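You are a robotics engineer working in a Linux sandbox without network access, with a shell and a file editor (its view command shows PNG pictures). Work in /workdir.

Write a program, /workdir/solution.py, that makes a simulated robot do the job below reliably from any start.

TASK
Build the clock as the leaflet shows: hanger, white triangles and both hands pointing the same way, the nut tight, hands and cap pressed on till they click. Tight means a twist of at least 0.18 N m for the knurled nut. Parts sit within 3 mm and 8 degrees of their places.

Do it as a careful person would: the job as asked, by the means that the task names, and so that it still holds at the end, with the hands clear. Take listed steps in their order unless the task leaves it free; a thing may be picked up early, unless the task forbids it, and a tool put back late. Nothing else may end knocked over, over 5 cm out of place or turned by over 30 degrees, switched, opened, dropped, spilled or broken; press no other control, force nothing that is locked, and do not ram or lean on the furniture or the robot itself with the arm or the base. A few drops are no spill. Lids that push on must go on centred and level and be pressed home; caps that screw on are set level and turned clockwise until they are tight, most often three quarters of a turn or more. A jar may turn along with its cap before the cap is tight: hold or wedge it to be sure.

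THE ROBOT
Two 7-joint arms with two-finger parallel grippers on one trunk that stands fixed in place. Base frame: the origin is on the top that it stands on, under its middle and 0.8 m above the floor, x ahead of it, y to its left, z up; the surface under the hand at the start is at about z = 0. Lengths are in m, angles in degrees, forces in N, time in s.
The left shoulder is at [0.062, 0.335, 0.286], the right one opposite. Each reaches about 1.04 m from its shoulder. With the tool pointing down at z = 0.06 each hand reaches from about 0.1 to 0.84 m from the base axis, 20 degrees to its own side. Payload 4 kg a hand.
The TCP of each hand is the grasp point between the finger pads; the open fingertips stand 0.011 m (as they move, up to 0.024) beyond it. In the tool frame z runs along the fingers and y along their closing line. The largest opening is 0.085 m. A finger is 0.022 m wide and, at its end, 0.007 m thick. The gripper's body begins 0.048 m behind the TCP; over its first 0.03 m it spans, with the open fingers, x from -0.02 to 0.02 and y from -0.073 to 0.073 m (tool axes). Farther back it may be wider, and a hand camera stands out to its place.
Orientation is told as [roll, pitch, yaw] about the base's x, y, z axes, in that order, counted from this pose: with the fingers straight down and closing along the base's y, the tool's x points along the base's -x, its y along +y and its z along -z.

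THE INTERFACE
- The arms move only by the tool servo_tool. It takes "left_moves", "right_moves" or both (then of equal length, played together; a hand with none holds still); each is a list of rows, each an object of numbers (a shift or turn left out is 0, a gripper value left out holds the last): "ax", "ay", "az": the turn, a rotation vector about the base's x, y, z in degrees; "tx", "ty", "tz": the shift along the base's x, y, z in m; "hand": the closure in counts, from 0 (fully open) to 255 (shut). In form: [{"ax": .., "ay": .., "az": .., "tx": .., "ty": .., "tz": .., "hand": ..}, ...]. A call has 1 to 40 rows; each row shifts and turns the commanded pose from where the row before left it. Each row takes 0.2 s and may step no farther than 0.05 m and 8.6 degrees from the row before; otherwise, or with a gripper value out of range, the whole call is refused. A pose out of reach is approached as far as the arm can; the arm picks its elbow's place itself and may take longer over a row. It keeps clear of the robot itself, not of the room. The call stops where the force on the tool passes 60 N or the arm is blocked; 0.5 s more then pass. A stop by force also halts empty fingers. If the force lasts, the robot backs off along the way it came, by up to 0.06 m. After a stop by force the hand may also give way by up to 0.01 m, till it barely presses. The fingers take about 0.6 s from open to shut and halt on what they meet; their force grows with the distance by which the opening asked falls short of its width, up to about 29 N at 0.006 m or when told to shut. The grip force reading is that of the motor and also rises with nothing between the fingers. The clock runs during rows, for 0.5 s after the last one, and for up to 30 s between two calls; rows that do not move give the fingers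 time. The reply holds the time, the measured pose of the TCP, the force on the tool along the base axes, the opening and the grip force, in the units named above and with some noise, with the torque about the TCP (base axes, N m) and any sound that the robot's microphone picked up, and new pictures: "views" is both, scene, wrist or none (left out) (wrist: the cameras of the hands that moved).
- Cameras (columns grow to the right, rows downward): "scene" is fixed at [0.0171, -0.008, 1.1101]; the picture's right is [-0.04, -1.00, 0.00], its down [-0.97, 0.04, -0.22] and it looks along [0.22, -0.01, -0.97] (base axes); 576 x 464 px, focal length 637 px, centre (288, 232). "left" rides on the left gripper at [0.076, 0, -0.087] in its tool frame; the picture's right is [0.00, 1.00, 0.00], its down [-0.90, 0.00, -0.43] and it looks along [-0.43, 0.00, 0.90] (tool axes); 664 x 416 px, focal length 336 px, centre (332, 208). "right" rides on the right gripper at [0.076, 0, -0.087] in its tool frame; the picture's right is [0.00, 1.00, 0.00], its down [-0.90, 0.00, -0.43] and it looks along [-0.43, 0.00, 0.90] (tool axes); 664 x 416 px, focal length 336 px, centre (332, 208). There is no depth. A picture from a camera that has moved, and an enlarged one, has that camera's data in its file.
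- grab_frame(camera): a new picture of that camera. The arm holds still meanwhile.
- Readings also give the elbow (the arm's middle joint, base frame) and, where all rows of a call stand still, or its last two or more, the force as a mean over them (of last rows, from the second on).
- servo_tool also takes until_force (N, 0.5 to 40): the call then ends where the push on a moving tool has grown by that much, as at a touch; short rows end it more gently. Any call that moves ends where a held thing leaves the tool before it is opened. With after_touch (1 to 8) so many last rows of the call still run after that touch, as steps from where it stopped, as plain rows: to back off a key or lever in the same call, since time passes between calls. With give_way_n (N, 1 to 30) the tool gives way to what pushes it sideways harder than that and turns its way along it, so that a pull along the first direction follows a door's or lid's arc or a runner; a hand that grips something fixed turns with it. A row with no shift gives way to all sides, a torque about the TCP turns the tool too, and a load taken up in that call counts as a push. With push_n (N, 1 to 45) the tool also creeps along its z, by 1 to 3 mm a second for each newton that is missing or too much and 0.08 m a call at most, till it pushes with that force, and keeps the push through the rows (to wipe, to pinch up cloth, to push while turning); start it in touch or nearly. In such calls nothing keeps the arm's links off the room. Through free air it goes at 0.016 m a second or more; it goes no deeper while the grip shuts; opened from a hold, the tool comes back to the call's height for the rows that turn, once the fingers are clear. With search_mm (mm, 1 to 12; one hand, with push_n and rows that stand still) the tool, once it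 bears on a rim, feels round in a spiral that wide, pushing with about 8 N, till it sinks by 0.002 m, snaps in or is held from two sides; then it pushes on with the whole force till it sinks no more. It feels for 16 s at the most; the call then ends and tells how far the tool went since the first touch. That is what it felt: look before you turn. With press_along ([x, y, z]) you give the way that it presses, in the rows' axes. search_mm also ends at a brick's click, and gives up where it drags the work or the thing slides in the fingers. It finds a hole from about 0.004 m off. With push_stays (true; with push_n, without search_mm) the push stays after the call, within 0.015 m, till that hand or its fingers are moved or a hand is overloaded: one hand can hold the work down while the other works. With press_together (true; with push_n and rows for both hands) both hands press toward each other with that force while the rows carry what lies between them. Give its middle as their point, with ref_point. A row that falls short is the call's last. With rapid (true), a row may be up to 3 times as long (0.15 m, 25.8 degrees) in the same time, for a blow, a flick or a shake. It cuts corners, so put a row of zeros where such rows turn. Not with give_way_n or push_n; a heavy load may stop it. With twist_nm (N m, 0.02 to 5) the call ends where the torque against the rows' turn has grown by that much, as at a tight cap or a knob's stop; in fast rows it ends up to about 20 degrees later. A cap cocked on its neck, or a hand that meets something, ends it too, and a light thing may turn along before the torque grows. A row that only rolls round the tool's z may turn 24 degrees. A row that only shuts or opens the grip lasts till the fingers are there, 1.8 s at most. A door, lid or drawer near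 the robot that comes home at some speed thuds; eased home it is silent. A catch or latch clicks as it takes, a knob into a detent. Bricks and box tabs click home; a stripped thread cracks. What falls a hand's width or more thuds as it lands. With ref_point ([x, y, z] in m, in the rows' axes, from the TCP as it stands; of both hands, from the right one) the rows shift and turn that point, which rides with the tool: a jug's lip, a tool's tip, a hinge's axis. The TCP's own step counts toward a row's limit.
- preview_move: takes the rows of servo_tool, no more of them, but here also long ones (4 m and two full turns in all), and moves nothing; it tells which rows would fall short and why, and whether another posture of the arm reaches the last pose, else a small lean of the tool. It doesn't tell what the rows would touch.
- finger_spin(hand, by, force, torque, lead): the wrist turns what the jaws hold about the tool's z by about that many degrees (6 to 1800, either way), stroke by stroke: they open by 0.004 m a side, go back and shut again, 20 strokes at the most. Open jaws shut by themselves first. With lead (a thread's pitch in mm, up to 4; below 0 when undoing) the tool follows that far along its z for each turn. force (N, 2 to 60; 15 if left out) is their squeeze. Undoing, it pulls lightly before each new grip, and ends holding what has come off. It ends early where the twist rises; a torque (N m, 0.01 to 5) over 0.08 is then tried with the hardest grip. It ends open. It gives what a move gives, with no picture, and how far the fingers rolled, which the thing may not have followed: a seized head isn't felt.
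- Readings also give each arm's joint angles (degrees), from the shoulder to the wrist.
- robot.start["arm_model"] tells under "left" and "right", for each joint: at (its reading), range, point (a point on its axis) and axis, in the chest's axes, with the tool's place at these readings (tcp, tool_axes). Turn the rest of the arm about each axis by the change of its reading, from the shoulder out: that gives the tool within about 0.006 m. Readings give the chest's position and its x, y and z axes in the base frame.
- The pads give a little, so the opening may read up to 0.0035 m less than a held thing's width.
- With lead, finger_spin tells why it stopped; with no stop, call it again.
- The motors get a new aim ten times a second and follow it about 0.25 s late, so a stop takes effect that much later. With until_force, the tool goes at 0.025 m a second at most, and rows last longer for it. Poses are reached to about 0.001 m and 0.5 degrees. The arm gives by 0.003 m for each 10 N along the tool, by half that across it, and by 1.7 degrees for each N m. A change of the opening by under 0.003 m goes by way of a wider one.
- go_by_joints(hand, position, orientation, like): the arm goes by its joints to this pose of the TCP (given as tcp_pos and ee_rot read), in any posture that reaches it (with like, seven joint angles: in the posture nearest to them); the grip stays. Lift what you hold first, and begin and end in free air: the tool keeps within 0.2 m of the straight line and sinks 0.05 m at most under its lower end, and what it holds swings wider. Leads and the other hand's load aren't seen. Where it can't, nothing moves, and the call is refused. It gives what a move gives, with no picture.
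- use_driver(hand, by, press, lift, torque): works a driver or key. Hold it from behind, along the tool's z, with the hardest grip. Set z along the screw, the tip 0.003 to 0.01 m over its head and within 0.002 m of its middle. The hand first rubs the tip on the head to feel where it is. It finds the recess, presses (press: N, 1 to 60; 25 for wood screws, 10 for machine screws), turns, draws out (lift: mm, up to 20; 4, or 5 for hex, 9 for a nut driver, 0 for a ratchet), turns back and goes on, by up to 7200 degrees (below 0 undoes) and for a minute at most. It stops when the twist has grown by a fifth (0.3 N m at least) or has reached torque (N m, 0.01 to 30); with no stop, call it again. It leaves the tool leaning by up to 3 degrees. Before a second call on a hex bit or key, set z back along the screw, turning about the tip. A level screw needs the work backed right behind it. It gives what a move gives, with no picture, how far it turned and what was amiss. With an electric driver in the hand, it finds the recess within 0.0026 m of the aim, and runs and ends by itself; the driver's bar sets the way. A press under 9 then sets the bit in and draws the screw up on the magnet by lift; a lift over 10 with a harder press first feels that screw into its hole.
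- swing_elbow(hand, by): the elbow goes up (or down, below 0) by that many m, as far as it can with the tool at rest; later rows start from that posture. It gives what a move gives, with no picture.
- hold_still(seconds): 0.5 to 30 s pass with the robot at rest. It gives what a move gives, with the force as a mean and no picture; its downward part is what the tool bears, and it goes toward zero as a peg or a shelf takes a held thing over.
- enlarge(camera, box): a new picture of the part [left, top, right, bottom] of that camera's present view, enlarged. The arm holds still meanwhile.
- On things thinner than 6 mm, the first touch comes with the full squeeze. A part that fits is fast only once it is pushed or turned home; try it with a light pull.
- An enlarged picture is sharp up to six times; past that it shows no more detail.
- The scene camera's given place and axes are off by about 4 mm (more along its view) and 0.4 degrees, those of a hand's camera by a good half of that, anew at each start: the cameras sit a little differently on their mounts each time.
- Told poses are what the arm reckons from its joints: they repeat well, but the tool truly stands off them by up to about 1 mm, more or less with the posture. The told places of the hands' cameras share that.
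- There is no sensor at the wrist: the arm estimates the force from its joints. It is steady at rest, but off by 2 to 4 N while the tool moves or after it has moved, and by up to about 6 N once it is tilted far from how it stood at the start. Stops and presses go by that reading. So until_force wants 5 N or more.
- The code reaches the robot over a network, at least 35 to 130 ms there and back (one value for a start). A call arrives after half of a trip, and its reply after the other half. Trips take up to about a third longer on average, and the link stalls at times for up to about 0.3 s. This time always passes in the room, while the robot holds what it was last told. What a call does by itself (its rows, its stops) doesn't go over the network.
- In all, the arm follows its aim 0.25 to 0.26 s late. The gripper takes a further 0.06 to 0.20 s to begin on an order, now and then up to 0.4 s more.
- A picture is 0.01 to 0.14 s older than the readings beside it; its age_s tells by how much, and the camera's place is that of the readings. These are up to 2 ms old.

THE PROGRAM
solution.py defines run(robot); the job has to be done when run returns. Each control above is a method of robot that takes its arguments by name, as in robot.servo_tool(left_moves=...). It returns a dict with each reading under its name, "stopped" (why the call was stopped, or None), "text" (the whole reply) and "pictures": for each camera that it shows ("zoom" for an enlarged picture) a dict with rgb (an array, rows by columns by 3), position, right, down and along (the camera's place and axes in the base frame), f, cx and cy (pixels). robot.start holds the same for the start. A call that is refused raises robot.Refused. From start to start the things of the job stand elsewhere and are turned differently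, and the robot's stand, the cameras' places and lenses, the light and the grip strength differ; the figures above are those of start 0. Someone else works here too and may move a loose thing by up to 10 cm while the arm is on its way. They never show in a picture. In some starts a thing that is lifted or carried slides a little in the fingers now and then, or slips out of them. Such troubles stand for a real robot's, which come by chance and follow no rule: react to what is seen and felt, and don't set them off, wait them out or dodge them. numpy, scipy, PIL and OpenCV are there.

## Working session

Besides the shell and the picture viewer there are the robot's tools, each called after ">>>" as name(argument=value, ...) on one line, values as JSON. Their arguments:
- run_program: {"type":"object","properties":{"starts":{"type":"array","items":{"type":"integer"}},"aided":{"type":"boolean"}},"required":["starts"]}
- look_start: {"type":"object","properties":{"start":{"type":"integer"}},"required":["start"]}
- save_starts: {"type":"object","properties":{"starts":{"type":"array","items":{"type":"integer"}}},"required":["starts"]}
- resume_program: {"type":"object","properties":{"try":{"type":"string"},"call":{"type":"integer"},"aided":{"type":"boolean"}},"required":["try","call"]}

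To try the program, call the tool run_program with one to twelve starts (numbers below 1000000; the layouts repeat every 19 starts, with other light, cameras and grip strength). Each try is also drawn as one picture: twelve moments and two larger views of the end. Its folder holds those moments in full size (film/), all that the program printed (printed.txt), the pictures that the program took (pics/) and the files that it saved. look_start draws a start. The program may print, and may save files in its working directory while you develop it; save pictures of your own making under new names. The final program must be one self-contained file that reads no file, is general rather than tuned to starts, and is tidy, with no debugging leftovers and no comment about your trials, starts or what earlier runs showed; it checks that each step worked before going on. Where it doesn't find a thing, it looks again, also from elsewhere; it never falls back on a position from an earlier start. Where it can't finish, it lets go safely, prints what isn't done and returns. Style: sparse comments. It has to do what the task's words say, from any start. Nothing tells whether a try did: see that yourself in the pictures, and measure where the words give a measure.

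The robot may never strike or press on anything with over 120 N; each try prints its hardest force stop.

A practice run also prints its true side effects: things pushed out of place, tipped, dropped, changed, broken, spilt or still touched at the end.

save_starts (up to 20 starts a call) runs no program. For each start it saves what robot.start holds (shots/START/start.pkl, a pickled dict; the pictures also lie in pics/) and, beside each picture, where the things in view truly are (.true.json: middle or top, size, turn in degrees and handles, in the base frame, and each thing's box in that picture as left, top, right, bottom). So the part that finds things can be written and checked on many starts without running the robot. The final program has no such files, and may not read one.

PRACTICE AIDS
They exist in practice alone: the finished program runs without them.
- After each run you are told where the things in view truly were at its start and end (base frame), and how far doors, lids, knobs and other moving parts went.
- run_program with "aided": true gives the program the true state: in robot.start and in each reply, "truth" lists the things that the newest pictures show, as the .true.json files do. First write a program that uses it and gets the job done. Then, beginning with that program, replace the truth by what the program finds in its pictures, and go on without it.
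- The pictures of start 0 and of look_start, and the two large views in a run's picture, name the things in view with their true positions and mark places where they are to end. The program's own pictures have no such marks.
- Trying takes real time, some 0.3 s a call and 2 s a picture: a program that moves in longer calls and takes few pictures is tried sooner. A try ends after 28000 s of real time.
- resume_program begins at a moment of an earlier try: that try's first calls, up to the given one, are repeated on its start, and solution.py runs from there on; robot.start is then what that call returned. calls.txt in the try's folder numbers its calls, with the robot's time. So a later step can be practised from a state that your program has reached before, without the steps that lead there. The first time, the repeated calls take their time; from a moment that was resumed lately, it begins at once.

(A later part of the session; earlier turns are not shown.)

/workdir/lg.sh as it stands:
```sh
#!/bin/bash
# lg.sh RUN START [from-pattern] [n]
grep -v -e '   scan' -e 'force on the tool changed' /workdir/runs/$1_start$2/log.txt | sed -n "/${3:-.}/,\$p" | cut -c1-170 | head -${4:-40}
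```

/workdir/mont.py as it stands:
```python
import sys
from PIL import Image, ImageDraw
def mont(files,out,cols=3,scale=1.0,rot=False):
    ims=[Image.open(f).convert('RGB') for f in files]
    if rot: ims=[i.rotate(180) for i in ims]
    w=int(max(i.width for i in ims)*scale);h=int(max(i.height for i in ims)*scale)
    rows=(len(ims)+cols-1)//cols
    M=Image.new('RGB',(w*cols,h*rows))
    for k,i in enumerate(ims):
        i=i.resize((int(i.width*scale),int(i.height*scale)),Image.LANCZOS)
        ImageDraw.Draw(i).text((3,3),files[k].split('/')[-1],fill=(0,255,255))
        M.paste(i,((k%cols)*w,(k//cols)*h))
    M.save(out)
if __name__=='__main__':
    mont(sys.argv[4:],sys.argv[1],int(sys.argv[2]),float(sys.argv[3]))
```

```bash
cd /workdir; ls runs/031_start120/dbg/*.jpg | head -12 | tr '\n' ' '; python mont.py v/m.png 3 .7 runs/031_start120/dbg/00[3-7]*.jpg runs/031_start127/dbg/00[3-6]*.jpg; ./lg.sh 031 123 'DONE face' 40 | cut -c1-150
```

```text
runs/031_start120/dbg/001_spot.jpg runs/031_start120/dbg/002_spot.jpg runs/031_start120/dbg/003_hand.jpg runs/031_start120/dbg/004_hand.jpg runs/031_start120/dbg/005_shaft.jpg runs/031_start120/dbg/006_hand.jpg runs/031_start120/dbg/007_seated.jpg runs/031_start120/dbg/008_seated.jpg runs/031_start120/dbg/009_spot.jpg runs/031_start120/dbg/010_spot.jpg runs/031_start120/dbg/011_spot.jpg runs/031_start120/dbg/012_spot.jpg DONE face 470.7 842 cpu 141
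  grasp steel washer left cost 2.7 direct True slant 5 yaw -90 open 0.029 p [ 0.164  -0.0946  0.0376]
   spot steel washer [ 0.1661 -0.0943  0.017 ] s0.61 t0
  grasp steel washer left cost 2.7 direct True slant 5 yaw -90 open 0.029 p [ 0.1644 -0.0943  0.0376]
   spot steel washer [ 0.1661 -0.094   0.017 ] s0.64 t0
   gripped gap 0.0221 force 17.0 at [-0.      0.0001  0.0002]
   hand steel washer was [-0.  -0.  20.9] now [ 0.6  0.1 20.9] steady z21.0 s0.62 free z20.0 s0.60 turn 4.0 gap 0.0221
   hand steel washer was [ 0.6  0.1 20.9] now [ 0.9 -0.1 20.9] steady z20.8 s0.53 free z22.5 s0.64 turn 3.0! gap 0.0221
   shaft [ 0.06  1.19 -0.  ] yaw 0.08 s0.79
   hand steel washer was [ 0.9 -0.1 20.9] now [ 0.6  0.  20.9] steady z21.2 s0.63 free z21.8 s0.67 turn 1.4 gap 0.0221
   stir from [-0.5  -0.04] to -4.3 F [-2.   1.5  0.2] gap 0.0221
   insert (0, 0) short 0.6 rise 2.9 off [-0.5  -0.64] F [-1.4 -0.5  2.2] gap 0.0221 []
  seated steel washer off [-0.  -2.2  3.9] yaw 0.0 tilt 0.0 [0.52 0.63 0.22 0.21 0.2 ]
   tamp 0.0014 short -0.3 F [-1.6  2.5  5.2]
  seated steel washer off [ 0.1 -2.2  3.9] yaw 0.0 tilt 0.0 [0.49 0.62 0.17 0.19 0.16]
  grasp steel washer right cost 9.5 direct False slant 56 yaw -90 open 0.035 p [ 0.3275 -0.1199  0.0876]
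   spot steel washer [ 0.3255 -0.1249  0.0695] s0.89 t18
  grasp steel washer right cost 4.2 direct True slant 18 yaw 60 open 0.035 p [ 0.3255 -0.1242  0.0911]
   spot steel washer [ 0.3214 -0.1068  0.0715] s0.80 t67
  grasp steel washer right cost 7.7 direct False slant 7 yaw 1 open 0.035 p [ 0.3182 -0.1075  0.0904]
   spot steel washer [ 0.3289 -0.109   0.0719] s0.93 t89
  grasp steel washer right cost 8.2 direct False slant 2 yaw -89 open 0.035 p [ 0.3287 -0.1084  0.0906]
   spot steel washer [ 0.3246 -0.1099  0.0733] s0.89 t70
  grasp steel washer left cost 5.2 direct True slant 61 yaw 57 open 0.035 p [ 0.3312 -0.096   0.0883]
   spot steel washer [ 0.3045 -0.175   0.0731] s0.48 t6
  shun
Traceback (most recent call last):
  File "solution.py", line 2049, in run
    try: step()
         ~~~~^^
  File "solution.py", line 1459, in <lambda>
    ('steel washer', lambda: self.stack(STEEL)),
                             ~~~~~~~~~~^^^^^^^
  File "solution.py", line 1554, in stack
    self.install(kind, self.bench.seat(SEATS[kind]), sight)
    ~~~~~~~~~~~~^^^^^^^^^^^^^^^^^^^^^^^^^^^^^^^^^^^^^^^^^^^
  File "solution.py", line 1574, in install
    arm, held = self.fetch(kind, goal)
                ~~~~~~~~~~^^^^^^^^^^^^
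  File "solution.py", line 1430, in fetch
```

View /workdir/v/m.png

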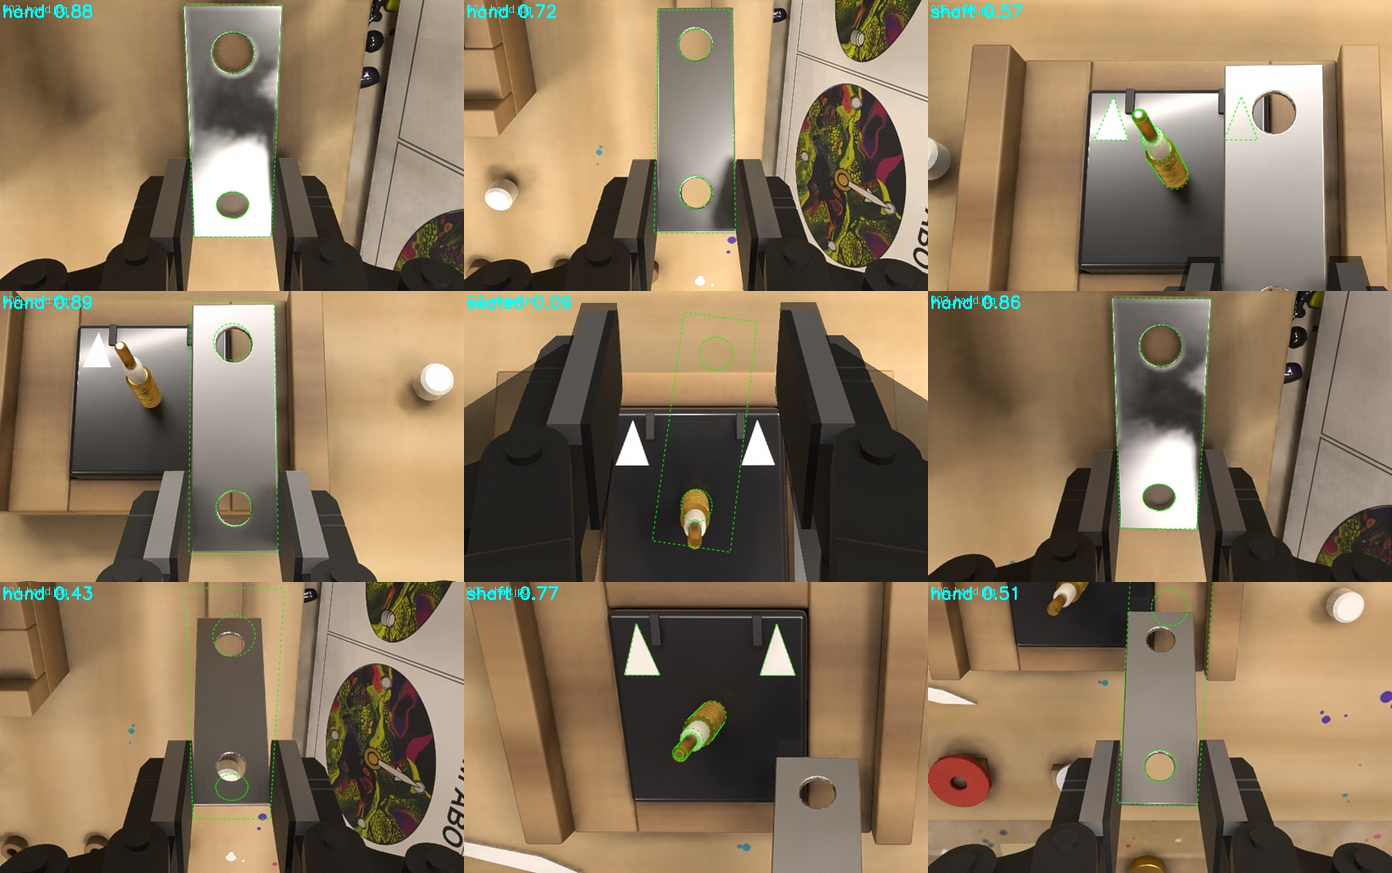

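```bash
cd /workdir; ./lg.sh 031 125 'DONE steel' 16 | cut -c1-150; grep -c . runs/031_*/log.txt | head -0; echo; grep "slipped\|left the tool" runs/03[01]_*/log.txt | cut -c1-110;  grep -h "!" runs/031_*/log.txt | grep -v hanger | awk '{print $2,$3}' | sort | uniq -c; for s in 114 115 116 117 121 122 128; do echo == $s; grep -A30 "DONE knurled" runs/031_start$s/log.txt | sed -n '/holder/,/DONE/p;/DONE tight/q' | grep -v "stop " | sed "s/fingers rolled: //; s/.nstopped.*\(at about.*N m\|asked for\)/ \1/" | cut -c1-110; done
```

```text
DONE steel washer 419.3 717 cpu 53
  grasp knurled nut right cost 0.6 direct True slant 0 yaw -150 open 0.038 p [ 0.4502 -0.32    0.034 ]
   spot knurled nut [ 0.4511 -0.3204  0.009 ] s0.84 t0
  grasp knurled nut right cost 0.0 direct True slant 0 yaw -150 open 0.038 p [ 0.4511 -0.3204  0.034 ]
   spot knurled nut [ 0.4512 -0.3206  0.009 ] s0.83 t0
   gripped gap 0.025 force 22.3 at [-0.0002 -0.0001 -0.0002]
   hand knurled nut was [-0.5  0.  24.8] now [ 0.6 -0.2 24.8] steady z24.8 s0.70 free z26.1 s0.77 turn 1.1 gap 0.025
   hand knurled nut was [ 0.6 -0.2 24.8] now [ 0.4 -0.2 24.8] steady z25.2 s0.75 free z25.9 s0.76 turn 1.2 gap 0.025
   shaft [ 0.1  -0.12  0.  ] yaw 0.03 s0.75
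   hand knurled nut was [ 0.4 -0.2 24.8] now [ 0.6 -0.2 24.8] steady z25.0 s0.74 free z25.9 s0.80 turn 1.0 gap 0.025
   stir from [ 0.7  -0.24] to -3.6 F [-0.6  1.   1. ] gap 0.0238
   insert (0, 0) short -0.3 rise 0.0 off [-0.1   0.06] F [-0.9  1.2 -1.2] gap 0.0238 []
   spin ['fingers rolled: 360.0\nstrokes: 3'] [ 0.3337 -0.1594  0.0974] -165 []
  seated knurled nut off [0.2 0.9 4. ] yaw -0.0 tilt 0.0 [0.25 0.34 0.19 0.11 0.18]
Traceback (most recent call last):
  File "solution.py", line 2049, in run

runs/030_start127/log.txt:   stop servo_tool stopped in row 1 (right hand): the held thing left the tool; the 
runs/031_start121/log.txt:   stop servo_tool stopped in row 23 (right hand): the held thing left the tool; the
runs/031_start121/log.txt:the hour hand slipped out of the right hand
runs/031_start122/log.txt:   stop servo_tool stopped in row 30 (right hand): the held thing left the tool; the
runs/031_start122/log.txt:   stop servo_tool stopped in row 1 (right hand): the held thing left the tool; the 
runs/031_start122/log.txt:   stop servo_tool stopped in row 19 (left hand): the held thing left the tool; the 
runs/031_start128/log.txt:   stop servo_tool stopped in row 12 (right hand): the held thing left the tool; the
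runs/031_start128/log.txt:the minute hand slipped out of the right hand
      3 cap was
      1 knurled nut
      3 minute hand
      1 rubber washer
      9 steel washer
== 114
  holder right 33
   nut [ 0.3344 -0.1106  0.0725] s0.73
   spin ['1030.0\nstrokes: 6'] [ 0.3342 -0.1093  0.0947] 150 []
   spin ['770.0\nstrokes: 5'] [ 0.335  -0.1105  0.0941] 99 []
   spin ['150.0\nstrokes: 3 asked for'] [ 0.335  -0.1097  0.0936] 148 []
   spin ['2.0\nstrokes: 2 asked for'] [ 0.3348 -0.1098  0.0936] 145 []
   nut [ 0.3349 -0.1101  0.0656] s0.71
  face [ 0.3353 -0.1091  0.059 ] yaw -4.47 s0.94
the nut is tight at about 0.3 N m
DONE tightening the nut 567.5 1214 cpu 31
== 115
  holder right 33
   nut [ 0.3353 -0.1609  0.0719] s0.74
   spin ['1030.0\nstrokes: 6'] [ 0.3344 -0.1598  0.0959] 150 []
   spin ['853.0\nstrokes: 8 asked for'] [ 0.3345 -0.1602  0.0926] -171 []
   spin ['2.0\nstrokes: 2 asked for'] [ 0.3343 -0.1599  0.0927] 174 []
   nut [ 0.3355 -0.1597  0.0645] s0.70
  face [ 0.3355 -0.1586  0.0585] yaw -4.03 s0.89
the nut is tight at about 0.3 N m
DONE tightening the nut 563.0 1168 cpu 44
== 116
  holder left 28
   nut [ 0.284  -0.0614  0.0719] s0.69
   spin ['910.0\nstrokes: 6'] [ 0.285  -0.0602  0.0944] -170 []
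   spin ['900.0\nstrokes: 6'] [ 0.2847 -0.0608  0.0912] -171 []
   spin ['232.0\nstrokes: 4 asked for'] [ 0.2835 -0.0609  0.092 ] -13 []
   spin ['90.0\nstrokes: 2'] [ 0.2843 -0.0603  0.0921] -103 []
   spin ['302.0\nstrokes: 4 asked for'] [ 0.2848 -0.0614  0.0929] -16 []
   spin ['90.0\nstrokes: 2'] [ 0.2846 -0.0609  0.0927] -107 []
   spin ['289.0\nstrokes: 4 asked for'] [ 0.2838 -0.0611  0.0929] -75 []
   spin ['90.0\nstrokes: 2'] [ 0.2849 -0.0608  0.0926] -165 []
   nut [ 0.2834 -0.0622  0.0661] s0.67
  face [ 0.2825 -0.0635  0.0587] yaw -0.71 s0.91
the nut is tight at about 0.3 N m
DONE tightening the nut 722.7 1781 cpu 53
== 117
  holder left 33
   nut [ 0.3366 -0.0594  0.0727] s0.71
   spin ['920.0\nstrokes: 6'] [ 0.3345 -0.0605  0.096 ] 180 []
   spin ['875.0\nstrokes: 7 asked for'] [ 0.3348 -0.0601  0.0945] -135 []
   spin ['90.0\nstrokes: 2'] [ 0.335  -0.0596  0.0947] -166 []
   spin ['509.0\nstrokes: 6 asked for'] [ 0.335  -0.0603  0.0963] -83 []
   spin ['90.0\nstrokes: 2'] [ 0.3353 -0.0601  0.0964] -173 []
   spin ['180.0\nstrokes: 2\nstopped: the grip shut on nothing'] [ 0.334  -0.0612  0.1006] 7 []
   spin ['900.0\nstrokes: 6'] [ 0.3341 -0.061   0.1024] -172 []
   spin ['900.0\nstrokes: 6'] [ 0.3351 -0.0613  0.1025] -172 []
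   nut [ 0.3356 -0.0604  0.0657] s0.69
  face [ 0.3369 -0.0606  0.0582] yaw -7.26 s0.89
   nut [ 0.3358 -0.0599  0.0658] s0.73
   spin ['272.0\nstrokes: 5 asked for'] [ 0.3348 -0.0611  0.091 ] -82 []
   spin ['90.0\nstrokes: 2'] [ 0.3346 -0.0607  0.0911] -172 []
   spin ['720.0\nstrokes: 5'] [ 0.3356 -0.0597  0.0916] -170 []
   spin ['377.0\nstrokes: 5 asked for'] [ 0.3346 -0.0603  0.0901] -46 []
   spin ['90.0\nstrokes: 2'] [ 0.3346 -0.0603  0.0902] -136 []
   spin ['101.0\nstrokes: 3 asked for'] [ 0.335  -0.0604  0.0892] -1 []
   spin ['90.0\nstrokes: 2'] [ 0.3346 -0.0604  0.0893] -91 []
   spin ['313.0\nstrokes: 4 asked for'] [ 0.3349 -0.0607  0.0894] -8 []
   nut [ 0.336  -0.0597  0.0664] s0.68
== 121
  holder left 33
   nut [0.336  0.0413 0.0719] s0.70
   spin ['900.0\nstrokes: 6'] [0.3347 0.0405 0.0949] -160 []
   spin ['900.0\nstrokes: 6'] [0.3338 0.0404 0.0939] -160 []
   spin ['150.0\nstrokes: 3 asked for'] [0.3342 0.0402 0.0936] -94 []
   spin ['2.0\nstrokes: 2 asked for'] [0.3344 0.0401 0.0939] -96 []
   nut [0.3353 0.0398 0.0663] s0.68
  face [0.3349 0.0395 0.0585] yaw -2.74 s0.92
the nut is tight at about 0.3 N m
DONE tightening the nut 638.3 1298 cpu 34
== 122
  holder right 33
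   nut [ 0.3347 -0.1602  0.0711] s0.75
   spin ['1030.0\nstrokes: 6'] [ 0.3353 -0.1594  0.0942] 150 []
   spin ['792.0\nstrokes: 7 at about 0.25 N m'] [ 0.335  -0.1592  0.0923] -115 []
   spin ['90.0\nstrokes: 2'] [ 0.3344 -0.1596  0.0926] -160 []
   spin ['12.0\nstrokes: 2 asked for'] [ 0.334  -0.1591  0.0927] -178 []
   spin ['90.0\nstrokes: 2'] [ 0.3355 -0.159   0.093 ] 152 []
   spin ['412.0\nstrokes: 9 asked for'] [ 0.3358 -0.159   0.0941] -108 []
   spin ['59.0\nstrokes: 2 asked for'] [ 0.3357 -0.1592  0.0949] -141 []
   nut [ 0.3351 -0.1589  0.0676] s0.67
  face [ 0.3365 -0.158   0.0583] yaw -6.51 s0.87
the nut is tight at about 0.3 N m
DONE tightening the nut 799.7 1875 cpu 59
== 128
  holder left 33
   nut [ 0.3372 -0.061   0.0732] s0.71
   spin ['920.0\nstrokes: 6'] [ 0.3352 -0.0601  0.0967] -179 []
   spin ['900.0\nstrokes: 6'] [ 0.3357 -0.0606  0.0939] -179 []
   spin ['474.0\nstrokes: 7 asked for'] [ 0.3352 -0.0598  0.0946] -115 []
   spin ['2.0\nstrokes: 2 asked for'] [ 0.3354 -0.0596  0.0948] -117 []
   nut [ 0.336  -0.0605  0.0644] s0.68
  face [ 0.3369 -0.0619  0.0587] yaw -1.98 s0.91
the nut is tight at about 0.3 N m
DONE tightening the nut 741.1 1532 cpu 57
```

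```bash
cd /workdir; for s in 117 122 121; do echo == $s; ./lg.sh 031 $s 'DONE minute' 60 | grep -v "spot\|grasp\|hole\|seated stud" | sed '/DONE cap/q' | cut -c1-135; done
```

```text
== 117
DONE minute hand 1570.5 3504 cpu 79
   gripped gap 0.0123 force 11.5 at [-0.0002  0.0005 -0.0002]
   hand cap was [-0.7  0.  25.2] now [-0.9 -0.  24.4] steady z24.7 s0.67 free z23.6 s0.74 turn 31.4! gap 0.0123
   hand cap was [-0.9 -0.  24.4] now [-0.9 -0.  24.4] steady z24.1 s0.76 free z23.7 s0.76 turn 0.8 gap 0.0123
   shaft [ 0.43 -0.01 -0.  ] yaw -0.70 s0.74
   hand cap was [-0.9 -0.  24.4] now [-0.8 -0.  24.4] steady z24.5 s0.78 free z24.1 s0.79 turn 0.1 gap 0.0123
   short left hand would fall short: row 1 (row 1: the arm would meet the other arm; short by 0.062 m and 0.0 degrees; no clear posture
   follow []
   refused it found no way there; nothing moved
   hand cap was [-0.8 -0.  24.4] now [-0.9 -0.  24.4] steady z24.2 s0.76 free z23.6 s0.77 turn 0.7 gap 0.0123
  set down cap [ 0.2156 -0.121   0.0142] tilt 0 short -0.0004
   gripped gap 0.0123 force 11.7 at [ 0.0007 -0.0004 -0.0001]
   hand cap was [-0.1 -0.  25.3] now [-0.3  0.1 25.3] steady z24.6 s0.65 free z24.1 s0.67 turn 0.5 gap 0.0123
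   hand cap was [-0.3  0.1 25.3] now [-0.3  0.1 25.3] steady z24.8 s0.75 free z24.5 s0.75 turn 0.0 gap 0.0123
   shaft [0.47 0.27 0.  ] yaw -0.70 s0.55
   hand cap was [-0.3  0.1 25.3] now [-0.3  0.1 25.3] steady z24.7 s0.74 free z24.5 s0.74 turn 0.0 gap 0.0123
   stir from [ 0.07 -0.07] to -4.6 F [-1.1  0.7 -0.4] gap 0.0123
   insert (0, 0) short -0.2 rise 0.0 off [-0.13 -0.67] F [-0.6  0.6  1. ] gap 0.0123 []
   press 0.0015 at -0.3 F [-0.8  0.9  4.4] []
   press 0.003 at -0.5 F [-1.6  1.5  5.9] []
   press 0.0045 at -1.4 F [-2.9  1.6  6.4] []
  seated cap off [ 0.1 -0.8  0.1] yaw 0.0 tilt 0.0 [0.88 0.72 0.28 0.4  0.14]
DONE cap 1657.5 3627 cpu 83
== 122
DONE minute hand 1087.5 2319 cpu 85
   gripped gap 0.0128 force 13.3 at [ 0.      0.0004 -0.0001]
   hand cap was [ 0.2  0.  25.2] now [-0.5 -0.2 25.2] steady z24.7 s0.69 free z24.3 s0.68 turn 0.5 gap 0.0128
   hand cap was [-0.5 -0.2 25.2] now [-0.5 -0.2 25.2] steady z24.8 s0.69 free z24.5 s0.68 turn 0.2 gap 0.0128
   shaft [ 0.66  0.77 -0.  ] yaw -0.15 s0.68
   hand cap was [-0.5 -0.2 25.2] now [-0.5 -0.2 25.2] steady z24.9 s0.76 free z24.8 s0.77 turn 0.3 gap 0.0128
   stir from [0.2  0.68] to -4.1 F [ 0.5 -1.3  1.6] gap 0.0128
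   insert (0, 0) short 0.2 rise 0.0 off [ 0.3  -0.62] F [-0.4  0.3  5.8] gap 0.0128 []
   press 0.0015 at -1.0 F [-0.8  0.4  6.7] []
   press 0.003 at -1.4 F [-0.7 -0.5  8.8] []
   press 0.0045 at -2.2 F [-0.5  0.5 10.2] []
  seated cap off [-0.2 -0.5  0.1] yaw -0.0 tilt 0.1 [0.94 0.46 0.32 0.11 0.1 ]
DONE cap 1141.9 2415 cpu 90
== 121
DONE minute hand 939.5 1718 cpu 70
   gripped gap 0.0128 force 29.0 at [0.0007 0.0006 0.0004]
   hand cap was [ 0.1  0.  25.8] now [ 0.   0.2 25.8] steady z25.2 s0.79 free z24.9 s0.78 turn 0.3 gap 0.0128
   hand cap was [ 0.   0.2 25.8] now [ 1.   0.2 25.8] steady z25.9 s0.75 free z25.9 s0.76 turn 0.4 gap 0.0128
   shaft [-0.45 -0.65 -0.  ] yaw 0.07 s0.72
   hand cap was [ 1.   0.2 25.8] now [ 1.   0.2 25.8] steady z26.0 s0.76 free z25.9 s0.78 turn 0.5 gap 0.0128
   stir from [ 0.56 -0.62] to -3.0 F [0.1 1.  3.3] gap 0.0128
   insert (0, 0) short 1.6 rise 0.0 off [0.16 0.18] F [-0.4  0.2  1.5] gap 0.0128 []
   press 0.0015 at 1.4 F [-1.5  1.2  7.7] []
   press 0.003 at 0.3 F [-1.9  2.1  9.6] ['snap']
  seated cap off [ 0.4 -0.2  0. ] yaw 0.0 tilt 0.0 [0.92 0.44 0.38 0.22 0.26]
DONE cap 976.9 1785 cpu 71
```

```bash
cd /workdir; for s in 115 128; do echo == $s; ./lg.sh 031 $s 'DONE stud 4' 300 | grep -v "spot\|grasp\|hole\|   hand\|stir\|gripped\|shaft\|File\|\^\|self\." | sed 's/the commanded.*//; s/ tilt 0.0//; s/gap 0.01.*\[/[/' | cut -c1-110 | head -64; done
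```

```text
== 115
DONE stud 4 797.5 1500 cpu 75
   insert (0, 0) short -0.0 rise 0.0 off [0.5  0.25] F [-0.1 -1.3  2.1] ['snap']
   press 0.0015 at -0.0 F [-0.6 -2.1  3.9] ['snap']
  seated hour hand off [-0. -0.  0.] yaw -0.7 [0.7  0.48 0.3  0.22 0.23]
DONE hour hand 839.5 1558 cpu 79
   insert (0, 0) short -0.9 rise 0.0 off [0.07 0.21] F [ 0.3 -0.5  1.7] ['snap']
   press 0.0015 at -1.0 F [ 0.  -1.2  4.5] ['snap']
  seated minute hand off [ 0.5 -0.  -0. ] yaw 10.2 [0.83 0.61 0.36 0.3  0.22]
  seated minute hand off [-0.  -0.  -0.1] yaw 10.1 tilt 0.1 [0.73 0.57 0.3  0.26 0.19]
  seated minute hand off [-0.4  0.7 -0. ] yaw 9.1 tilt 0.1 [0.7  0.57 0.32 0.23 0.23]
  seated minute hand off [ 0.3 -0.1  0. ] yaw 9.2 [0.67 0.43 0.28 0.22 0.22]
  seated minute hand off [-0.2 -0.2  0. ] yaw 9.2 [0.64 0.48 0.23 0.17 0.29]
  seated minute hand off [-0.1  0.1  0.1] yaw 8.9 [0.62 0.49 0.2  0.21 0.29]
DONE minute hand 954.0 1732 cpu 88
   insert (0, 0) short 0.1 rise 0.0 off [-0.06  0.77] F [-0.3  0.1  1.8] []
   press 0.0015 at 0.0 F [-0.1  1.4  4.2] []
   press 0.003 at -0.1 F [-0.6  1.   7.8] []
   press 0.0045 at -1.1 F [-1.9  1.7 10.9] ['snap']
  seated cap off [ 0.1 -0.3  0. ] yaw -0.0 [0.85 0.52 0.41 0.27 0.36]
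DONE cap 994.5 1793 cpu 91
  face [ 0.3359 -0.161   0.0587] yaw -3.60 s0.88
  seated stud off [ 0.3 -0.3  0. ] yaw -0.0 [0.84 0.63 0.48 0.32 0.11]
  seated stud off [ 0.3 -0.6 20. ] yaw 0.0 [0.1  0.14 0.18 0.25 0.26]
  seated stud off [-0.1 -0.4  0. ] yaw -0.0 [0.72 0.19 0.26 0.14 0.07]
  seated stud off [-0.5  0.6 -0. ] yaw 0.0 [0.18 0.23 0.2  0.19 0.11]
  seated stud off [ 0.4 -1.   0. ] yaw -0.0 [0.2  0.23 0.18 0.13 0.1 ]
  seated stud off [-0.6  0.1  0. ] yaw -0.0 [0.17 0.08 0.08 0.18 0.18]
  seated hour hand off [ 0.4 -0.3 -0. ] yaw 0.2 tilt 0.1 [0.53 0.49 0.41 0.43 0.3 ]
  seated minute hand off [ 0.1 -0.2 -0.1] yaw 1.1 tilt 0.1 [0.66 0.57 0.35 0.29 0.22]
  seated minute hand off [ 0.1 -0.5  0. ] yaw 10.2 tilt 0.1 [0.64 0.56 0.25 0.27 0.24]
  seated minute hand off [-0.6 -0.1  0. ] yaw 10.1 [0.64 0.41 0.25 0.27 0.19]
  seated minute hand off [0.2 0.7 0. ] yaw 8.9 tilt 0.1 [0.66 0.35 0.27 0.2  0.14]
  seated minute hand off [-0.  -0.1  0. ] yaw 8.9 [0.65 0.37 0.29 0.29 0.21]
  seated minute hand off [-0.2  0.2  0.1] yaw 8.8 [0.66 0.34 0.27 0.26 0.23]
Traceback (most recent call last):
<run_path>.Failed: the stud is nowhere to be seen

== 128
DONE stud 4 881.9 1731 cpu 71
   insert (0, 0) short 0.4 rise 0.0 off [-0.83 -0.24] F [-1.4  0.6  3.5] ['snap']
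   press 0.0015 at 0.2 F [-4.4 -0.3  8.3] ['snap']
  seated hour hand off [ 0.2 -0.7  0. ] yaw 0.2 [0.69 0.55 0.26 0.27 0.16]
DONE hour hand 926.0 1798 cpu 74
   stop servo_tool stopped in row 12 (right hand): the held thing left the tool; 
   follow []
the minute hand slipped out of the right hand
   insert (0, 0) short -1.3 rise 0.0 off [-0.46  0.51] F [-1.  -1.2  4.2] ['snap']
   press 0.0015 at -1.2 F [-1.7 -0.3  6.8] ['snap']
  seated minute hand off [-0.6 -0.4  0. ] yaw 17.7 [0.87 0.54 0.37 0.31 0.22]
  seated minute hand off [-0.   0.9  0. ] yaw 16.3 tilt 0.1 [0.78 0.67 0.29 0.29 0.25]
  seated minute hand off [-0.3  0.4  0. ] yaw 16.3 tilt 0.1 [0.76 0.59 0.18 0.18 0.15]
  seated minute hand off [ 0.1 -0.1  0.1] yaw 16.9 [0.79 0.63 0.23 0.24 0.13]
  seated minute hand off [ 0.1 -0.2  0. ] yaw 16.4 [0.85 0.65 0.27 0.27 0.14]
  seated minute hand off [0.6 0.3 0.1] yaw 17.1 [0.79 0.4  0.25 0.22 0.21]
DONE minute hand 1064.6 1995 cpu 86
   insert (0, 0) short 0.2 rise 0.0 off [-0.1  -0.06] F [-0.5 -0.7  4.6] []
   press 0.0015 at 0.0 F [-0.7 -1.4  8.8] []
   press 0.003 at -0.1 F [-1.2 -1.7 10.6] []
   press 0.0045 at -1.3 F [-1.6 -1.2 12.7] ['snap']
  seated cap off [ 0.2 -0.2 -0.1] yaw 0.0 [0.95 0.48 0.39 0.15 0.25]
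DONE cap 1108.5 2060 cpu 88
  face [ 0.3369 -0.0607  0.0587] yaw -1.47 s0.82
  seated stud off [0.8 0.4 0. ] yaw 0.0 [0.88 0.29 0.34 0.39 0.2 ]
  seated stud off [ 0.8 -0.3  0. ] yaw -0.0 [0.81 0.26 0.28 0.23 0.14]
  seated stud off [ 1.1 -0.3  0. ] yaw 0.0 tilt 0.1 [0.87 0.25 0.28 0.11 0.12]
  seated stud off [0.2 0.2 0.1] yaw 0.0 [0.92 0.78 0.23 0.28 0.17]
  seated hour hand off [ 0.5 -0.3  0. ] yaw 11.1 [0.42 0.3  0.39 0.34 0.28]
  seated hour hand off [-0.8 -0.3  0. ] yaw 12.5 [0.29 0.32 0.21 0.3  0.25]
  seated minute hand off [-0.2 -0.6  0. ] yaw -0.4 [0.75 0.75 0.49 0.42 0.4 ]
  seated minute hand off [ 0.4 -0.3  0.1] yaw 16.8 [0.66 0.66 0.45 0.33 0.23]
  seated minute hand off [-0.7  0.   0.1] yaw 16.7 [0.58 0.55 0.31 0.24 0.23]
  seated minute hand off [ 0.2 -0.1  0. ] yaw 16.7 [0.59 0.55 0.3  0.22 0.24]
  seated minute hand off [0.8 0.2 0.1] yaw 17.4 [0.68 0.46 0.26 0.31 0.28]
  seated minute hand off [-0.8 -0.2  0. ] yaw 16.6 [0.82 0.74 0.28 0.23 0.22]
DONE last check 1207.9 2202 cpu 95
```

```bash
cd /workdir; grep -A8 "press 0.0045" runs/031_start122/log.txt | tail -9 | cut -c1-140; grep -B3 -A5 "left the tool" runs/031_start122/log.txt | cut -c1-130; sed -n '/def confirm/,/def inspect/p' runs/031_start122/solution.py | head -20; ls runs/031_start125/dbg/*.jpg | tail -2;  ls runs/031_start123/dbg/*seated*.jpg
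```

```text
   press 0.0045 at -2.2 F [-0.5  0.5 10.2] []
  seated cap off [-0.2 -0.5  0.1] yaw -0.0 tilt 0.1 [0.94 0.46 0.32 0.11 0.1 ]
DONE cap 1141.9 2415 cpu 90
  face [ 0.3355 -0.1581  0.0581] yaw -6.43 s0.77
  seated stud off [-0.1 -0.4  0. ] yaw -0.0 tilt 0.0 [0.85 0.8  0.51 0.37 0.19]
  seated stud off [-0.1 -0.9  0.1] yaw -0.0 tilt 0.0 [0.83 0.82 0.28 0.28 0.13]
  seated stud off [-0.2 -0.8  0. ] yaw -0.0 tilt 0.0 [0.89 0.26 0.31 0.21 0.07]
  seated stud off [0.2 0.2 0. ] yaw -0.0 tilt 0.0 [0.8  0.24 0.25 0.11 0.08]
  seated hour hand off [-0.6 -0.6 -0. ] yaw -0.5 tilt 0.1 [0.37 0.29 0.37 0.39 0.35]
   hand rubber washer was [-2.4 -0.3 21.8] now [-2.2  0.1 21.8] steady z21.8 s0.45 free z21.6 s0.46 turn 0.3 gap 0.0336
   shaft [-0.4  -0.79 -0.01] yaw 0.12 s0.79
   hand rubber washer was [-2.2  0.1 21.8] now [-3.1  0.4 21.8] steady z21.7 s0.56 free z21.3 s0.54 turn 1.1 gap 0.0336
   stop servo_tool stopped in row 30 (right hand): the held thing left the tool; the commanded pose is now the measured one
   stir from [0.09 0.42] to -3.7 F [ 0.7  1.4 -0.2] gap 0.0299
   stop servo_tool stopped in row 10 (right hand): the force on the tool changed by as much as was asked; the commanded pose now 
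   stop servo_tool stopped in row 3 (right hand): the force on the tool changed by as much as was asked; the commanded pose now l
   insert (0, 0) short 5.5 rise 0.0 off [-1.31 -0.28] F [-1.3  0.   0.5] gap 0.0264 []
  seated rubber washer off [0.3 1.8 0.2] yaw 0.0 tilt 0.1 [0.72 0.47 0.31 0.15 0.12]
--
   shifts [array([-0.  ,  1.08,  0.  ]), array([ 0.11,  1.08, -0.  ])]
   stop servo_tool stopped in row 1 (left hand): the force on the tool changed by as much as was asked; the commanded pose now li
   lower (0, 0) short 16.4 [array([-0.54, -0.82]), array([ 0.11, -0.22])] [array([-0.1,  2.1, -0.7]), array([-1.9, -1.9, -1. ])]
   stop servo_tool stopped in row 1 (right hand): the held thing left the tool; the commanded pose is now the measured one
   lower (1, 0) short -1.8 [array([0.06, 1.18]), array([-0.29,  0.18])] [array([ 0. , -1.2,  1.9]), array([-0.5,  0.7,  0. ])]
  face [ 0.3339 -0.1597  0.0587] yaw -0.60 s0.90
DONE face 338.4 660 cpu 47
  grasp steel washer left cost 3.0 direct True slant 10 yaw -80 open 0.035 p [ 0.2144 -0.142   0.0374]
   spot steel washer [ 0.2162 -0.1445  0.017 ] s0.74 t0
--
   stop servo_tool stopped in row 3 (left hand): the force on the tool changed by as much as was asked; the commanded pose now li
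   insert (0, 0) short 3.2 rise 2.1 off [ 1.05 -0.65] F [ 1.4 -1.4  1.7] gap 0.02 []
   hand steel washer was [-0.6  0.1 21.3] now [-3.4 -0.8 21.3] steady z20.4 s0.52 free z18.6 s0.56 turn 0.7 gap 0.02
   stop servo_tool stopped in row 19 (left hand): the held thing left the tool; the commanded pose is now the measured one
   stir from [-0.47  0.42] to -2.6 F [-0.1 -1.3  0.4] gap 0.0177
   stop servo_tool stopped in row 6 (left hand): the force on the tool changed by as much as was asked; the commanded pose now li
   stop servo_tool stopped in row 3 (left hand): the force on the tool changed by as much as was asked; the commanded pose now li
   insert (1, 0) short 2.9 rise 1.4 off [ 0.23 -1.28] F [-0.1 -1.3  1.1] gap 0.0177 []
  seated steel washer off [ 1.1 -1.2  4. ] yaw 0.0 tilt 0.0 [0.44 0.63 0.43 0.17 0.14]
    def confirm(self, arm, kind, goal):
        pose = self.look_down_on(arm, kind, goal)
        if not pose and kind in FLAT:
            self.tamp(arm, kind, goal)
            pose = self.look_down_on(arm, kind, goal)
        if pose and kind in CLICKING and not self.clicked(kind):
            self.press_home(arm, kind, pose)
            if not self.clicked(kind):
                print(f'the {kind.name} is pressed home, but no click was heard')
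            pose = self.look_down_on(arm, kind, goal)
        if self.clicked(kind):
            pose = pose or goal
        if pose:
            if kind in (HOUR, MINUTE):
                pose = self.point_hand(arm, kind, pose, goal.yaw)
            self.note(Part(kind, pose, placed=True))
            return True
        view = self.look(arm, goal(kind.middle) + .008 * Z, .07 + kind.length)
        fit = self.recognise(view, kind, goal(kind.middle) + .008 * Z, .025)
        if fit.support > .5:
runs/031_start125/dbg/049_hand.jpg
runs/031_start125/dbg/050_seated.jpg
runs/031_start123/dbg/007_seated.jpg
runs/031_start123/dbg/014_seated.jpg
runs/031_start123/dbg/057_seated.jpg
runs/031_start123/dbg/058_seated.jpg
```

```bash
cd /workdir; python mont.py v/m.png 3 .7 runs/031_start125/dbg/049_hand.jpg runs/031_start125/dbg/050_seated.jpg runs/031_start123/dbg/057_seated.jpg runs/031_start123/dbg/058_seated.jpg runs/031_start123/dbg/055*.jpg runs/031_start123/dbg/056*.jpg; grep -h "seated steel\|seated knur" runs/031*/log.txt | cut -c1-110
```

```text
  seated steel washer off [ 0.5 -1.5  0. ] yaw -0.0 tilt 0.0 [0.45 0.44 0.21 0.21 0.19]
  seated knurled nut off [ 0.1 -1.2 -0.2] yaw 0.0 tilt 0.0 [0.73 0.31 0.31 0.15 0.17]
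  seated steel washer off [ 0.5 -1.1  0. ] yaw 0.0 tilt 0.0 [0.53 0.23 0.19 0.19 0.27]
  seated knurled nut off [-0.6 -0.9 -0.1] yaw 0.0 tilt 0.1 [0.71 0.2  0.35 0.2  0.13]
  seated steel washer off [-0.7 -1.   0. ] yaw 0.0 tilt 0.0 [0.49 0.41 0.16 0.18 0.25]
  seated knurled nut off [ 0.8 -1.4 -0.2] yaw 0.0 tilt 0.0 [0.75 0.25 0.34 0.16 0.25]
  seated steel washer off [ 1.1 -1.   0. ] yaw 0.0 tilt 0.0 [0.6  0.37 0.18 0.17 0.17]
  seated knurled nut off [-0.9 -0.6 -0.1] yaw -0.0 tilt 0.0 [0.49 0.34 0.35 0.13 0.1 ]
  seated steel washer off [ 1.7 -1.2  3.9] yaw 0.0 tilt 0.0 [0.53 0.64 0.22 0.18 0.19]
  seated steel washer off [ 0.4 -0.1  0. ] yaw -0.0 tilt 0.0 [0.52 0.58 0.23 0.22 0.25]
  seated knurled nut off [ 0.  -0.6 -0.1] yaw 0.0 tilt 0.1 [0.68 0.25 0.3  0.2  0.19]
  seated steel washer off [ 0.  -0.9  0. ] yaw -0.0 tilt 0.0 [0.56 0.5  0.16 0.16 0.25]
  seated knurled nut off [-1.3 -0.2 -0.1] yaw 0.0 tilt 0.0 [0.53 0.35 0.38 0.11 0.18]
  seated steel washer off [ 1.1 -1.2  4. ] yaw 0.0 tilt 0.0 [0.44 0.63 0.43 0.17 0.14]
  seated steel washer off [ 0.2 -0.5  0. ] yaw -0.0 tilt 0.0 [0.57 0.47 0.13 0.14 0.24]
  seated knurled nut off [ 0.4 -0.6 -0. ] yaw 0.0 tilt 0.1 [0.65 0.26 0.32 0.19 0.18]
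  seated steel washer off [-0.  -2.2  3.9] yaw 0.0 tilt 0.0 [0.52 0.63 0.22 0.21 0.2 ]
  seated steel washer off [ 0.1 -2.2  3.9] yaw 0.0 tilt 0.0 [0.49 0.62 0.17 0.19 0.16]
  seated steel washer off [ 0.5 -2.   3.9] yaw -0.0 tilt 0.1 [0.47 0.62 0.22 0.25 0.24]
  seated steel washer off [-0.  -0.5  0. ] yaw 0.0 tilt 0.0 [0.5  0.48 0.22 0.22 0.21]
  seated knurled nut off [0.2 0.9 4. ] yaw -0.0 tilt 0.0 [0.25 0.34 0.19 0.11 0.18]
  seated steel washer off [ 1.2 -1.8  3.9] yaw 0.0 tilt 0.0 [0.51 0.67 0.21 0.19 0.18]
  seated steel washer off [ 0.3 -0.5  0. ] yaw 0.0 tilt 0.0 [0.53 0.5  0.15 0.14 0.22]
  seated knurled nut off [0.2 0.  0. ] yaw -0.0 tilt 0.1 [0.7  0.25 0.35 0.32 0.16]
```

View /workdir/v/m.png

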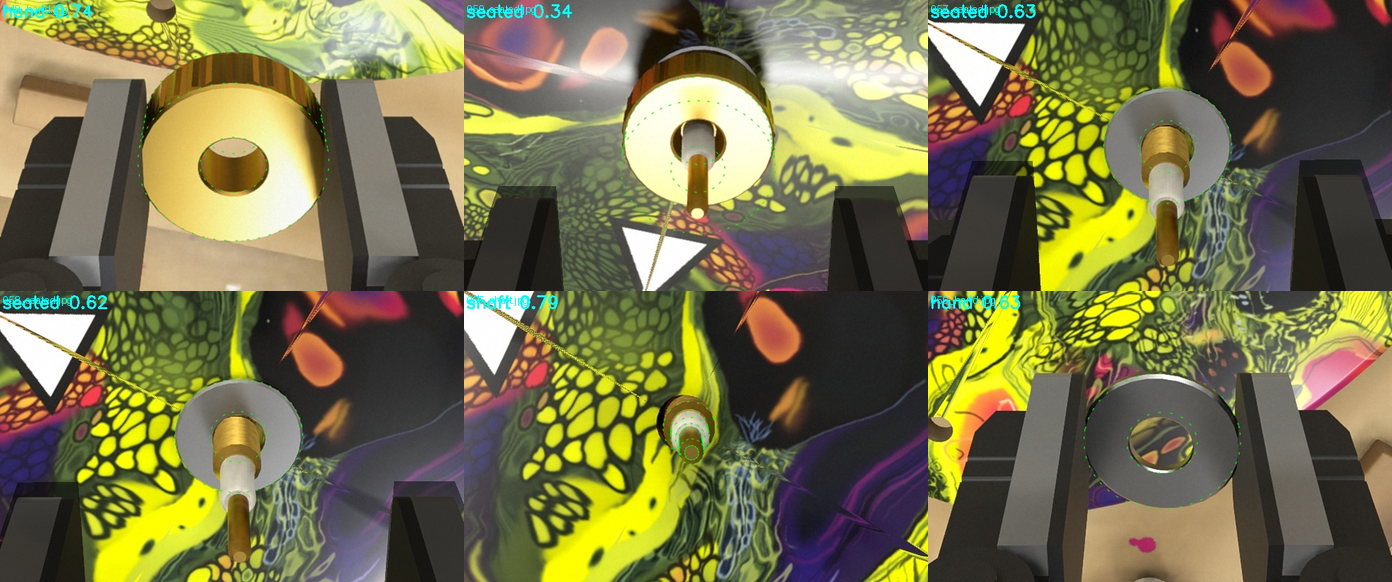

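```bash
cd /workdir; for s in 115 128; do ./lg.sh 031 $s 'DONE hour' 300 | grep "hand minute\|stir\|insert\|seated" | head -9 | cut -c1-130; done; grep -h "seated minute\|seated hour" runs/031_start{117,121,122}/log.txt | cut -c1-70; for s in 115 128; do ls runs/031_start$s/dbg/*.jpg | sed 's/.*dbg.//' | tr '\n' ' ' | tail -c 700; echo; done
```

```text
   hand minute hand was [-0.2 -0.  27. ] now [ 0.3  0.3 27. ] steady z27.1 s0.83 free z27.7 s0.88 turn 1.7 gap 0.0149
   hand minute hand was [ 0.3  0.3 27. ] now [ 0.3  0.3 27. ] steady z27.5 s0.84 free z27.8 s0.86 turn 0.7 gap 0.0149
   hand minute hand was [ 0.3  0.3 27. ] now [ 0.3  0.3 27. ] steady z27.1 s0.37 free z26.6 s0.79 turn 1.1 gap 0.0149
   stir from [ 0.07 -0.19] to -4.2 F [-0.4  0.4  1.3] gap 0.0149
   insert (0, 0) short -0.9 rise 0.0 off [0.07 0.21] F [ 0.3 -0.5  1.7] gap 0.0149 ['snap']
  seated minute hand off [ 0.5 -0.  -0. ] yaw 10.2 tilt 0.0 [0.83 0.61 0.36 0.3  0.22]
  seated minute hand off [-0.  -0.  -0.1] yaw 10.1 tilt 0.1 [0.73 0.57 0.3  0.26 0.19]
  seated minute hand off [-0.4  0.7 -0. ] yaw 9.1 tilt 0.1 [0.7  0.57 0.32 0.23 0.23]
  seated minute hand off [ 0.3 -0.1  0. ] yaw 9.2 tilt 0.0 [0.67 0.43 0.28 0.22 0.22]
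   hand minute hand was [ 0.2 -0.  26.6] now [ 1.4  0.2 26.6] steady z27.0 s0.80 free z28.3 s0.88 turn 0.5 gap 0.0147
   hand minute hand was [ 1.4  0.2 26.6] now [ 1.3  0.2 26.6] steady z27.1 s0.82 free z28.4 s0.87 turn 0.7 gap 0.0147
   hand minute hand was [-0.6 -0.  27.5] now [-0.   0.2 27.5] steady z28.0 s0.85 free z28.8 s0.90 turn 0.4 gap 0.0147
   hand minute hand was [-0.   0.2 27.5] now [-0.1  0.2 27.5] steady z27.9 s0.73 free z29.8 s0.75 turn 0.4 gap 0.0147
   hand minute hand was [-0.1  0.2 27.5] now [-0.1  0.2 27.5] steady z27.4 s0.22 free z28.1 s0.43 turn 10.8! gap 0.0145
   stir from [-0.06  0.51] to -4.2 F [-0.9  2.   2.5] gap 0.014
   insert (0, 0) short -1.3 rise 0.0 off [-0.46  0.51] F [-1.  -1.2  4.2] gap 0.014 ['snap']
  seated minute hand off [-0.6 -0.4  0. ] yaw 17.7 tilt 0.0 [0.87 0.54 0.37 0.31 0.22]
  seated minute hand off [-0.   0.9  0. ] yaw 16.3 tilt 0.1 [0.78 0.67 0.29 0.29 0.25]
  seated hour hand off [-0.5  0.2  0.1] yaw 0.6 tilt 0.0 [0.68 0.52 0.
  seated minute hand off [1.  0.4 0. ] yaw -0.3 tilt 0.1 [0.73 0.52 0.
  seated hour hand off [-0.5  0.  -0. ] yaw 0.1 tilt 0.1 [0.38 0.34 0.
  seated minute hand off [-0.5 -0.   0. ] yaw -0.0 tilt 0.1 [0.56 0.6 
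  seated hour hand off [ 0.4 -0.4  0.1] yaw 0.6 tilt 0.0 [0.71 0.36 0.
  seated minute hand off [-0.4 -0.3 -0. ] yaw -0.3 tilt 0.1 [0.72 0.42
  seated hour hand off [ 0.6 -0.3 12. ] yaw -5.8 tilt 0.1 [0.37 0.33 0
  seated minute hand off [ 0.1 -0.1 -0. ] yaw 0.4 tilt 0.1 [0.61 0.62 
  seated hour hand off [-0.1 -0.1  0. ] yaw 0.2 tilt 0.1 [0.63 0.35 0.
  seated minute hand off [0.2 0.7 0. ] yaw -0.5 tilt 0.1 [0.74 0.24 0.
  seated hour hand off [-0.6 -0.6 -0. ] yaw -0.5 tilt 0.1 [0.37 0.29 0
  seated minute hand off [ 0.1 -0.6 -0. ] yaw 0.2 tilt 0.0 [0.64 0.64 
pg 063_hand.jpg 064_hand.jpg 065_spot.jpg 066_spot.jpg 067_spot.jpg 068_hand.jpg 069_hand.jpg 070_hole.jpg 071_hand.jpg 072_seated.jpg 073_spot.jpg 074_spot.jpg 075_hand.jpg 076_hand.jpg 077_shaft.jpg 078_hand.jpg 079_seated.jpg 080_spot.jpg 081_spot.jpg 082_hand.jpg 083_hand.jpg 084_shaft.jpg 085_hand.jpg 086_seated.jpg 087_seated.jpg 088_seated.jpg 089_seated.jpg 090_seated.jpg 091_seated.jpg 092_spot.jpg 093_spot.jpg 094_hand.jpg 095_hand.jpg 096_shaft.jpg 097_hand.jpg 098_seated.jpg 099_face.jpg 100_seated.jpg 101_seated.jpg 102_seated.jpg 103_seated.jpg 104_seated.jpg 105_seated.jpg 106_seated.jpg 107_seated.jpg 108_seated.jpg 109_seated.jpg 110_seated.jpg 111_seated.jpg 112_seated.jpg 
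.jpg 077_spot.jpg 078_spot.jpg 079_hand.jpg 080_hand.jpg 081_hole.jpg 082_hand.jpg 083_seated.jpg 084_spot.jpg 085_spot.jpg 086_hand.jpg 087_hand.jpg 088_shaft.jpg 089_hand.jpg 090_seated.jpg 091_spot.jpg 092_spot.jpg 093_hand.jpg 094_hand.jpg 095_spot.jpg 096_spot.jpg 097_hand.jpg 098_hand.jpg 099_shaft.jpg 100_hand.jpg 101_seated.jpg 102_seated.jpg 103_seated.jpg 104_seated.jpg 105_seated.jpg 106_seated.jpg 107_spot.jpg 108_spot.jpg 109_hand.jpg 110_hand.jpg 111_shaft.jpg 112_hand.jpg 113_seated.jpg 114_face.jpg 115_seated.jpg 116_seated.jpg 117_seated.jpg 118_seated.jpg 119_seated.jpg 120_seated.jpg 121_seated.jpg 122_seated.jpg 123_seated.jpg 124_seated.jpg 125_seated.jpg 126_seated.jpg 
```

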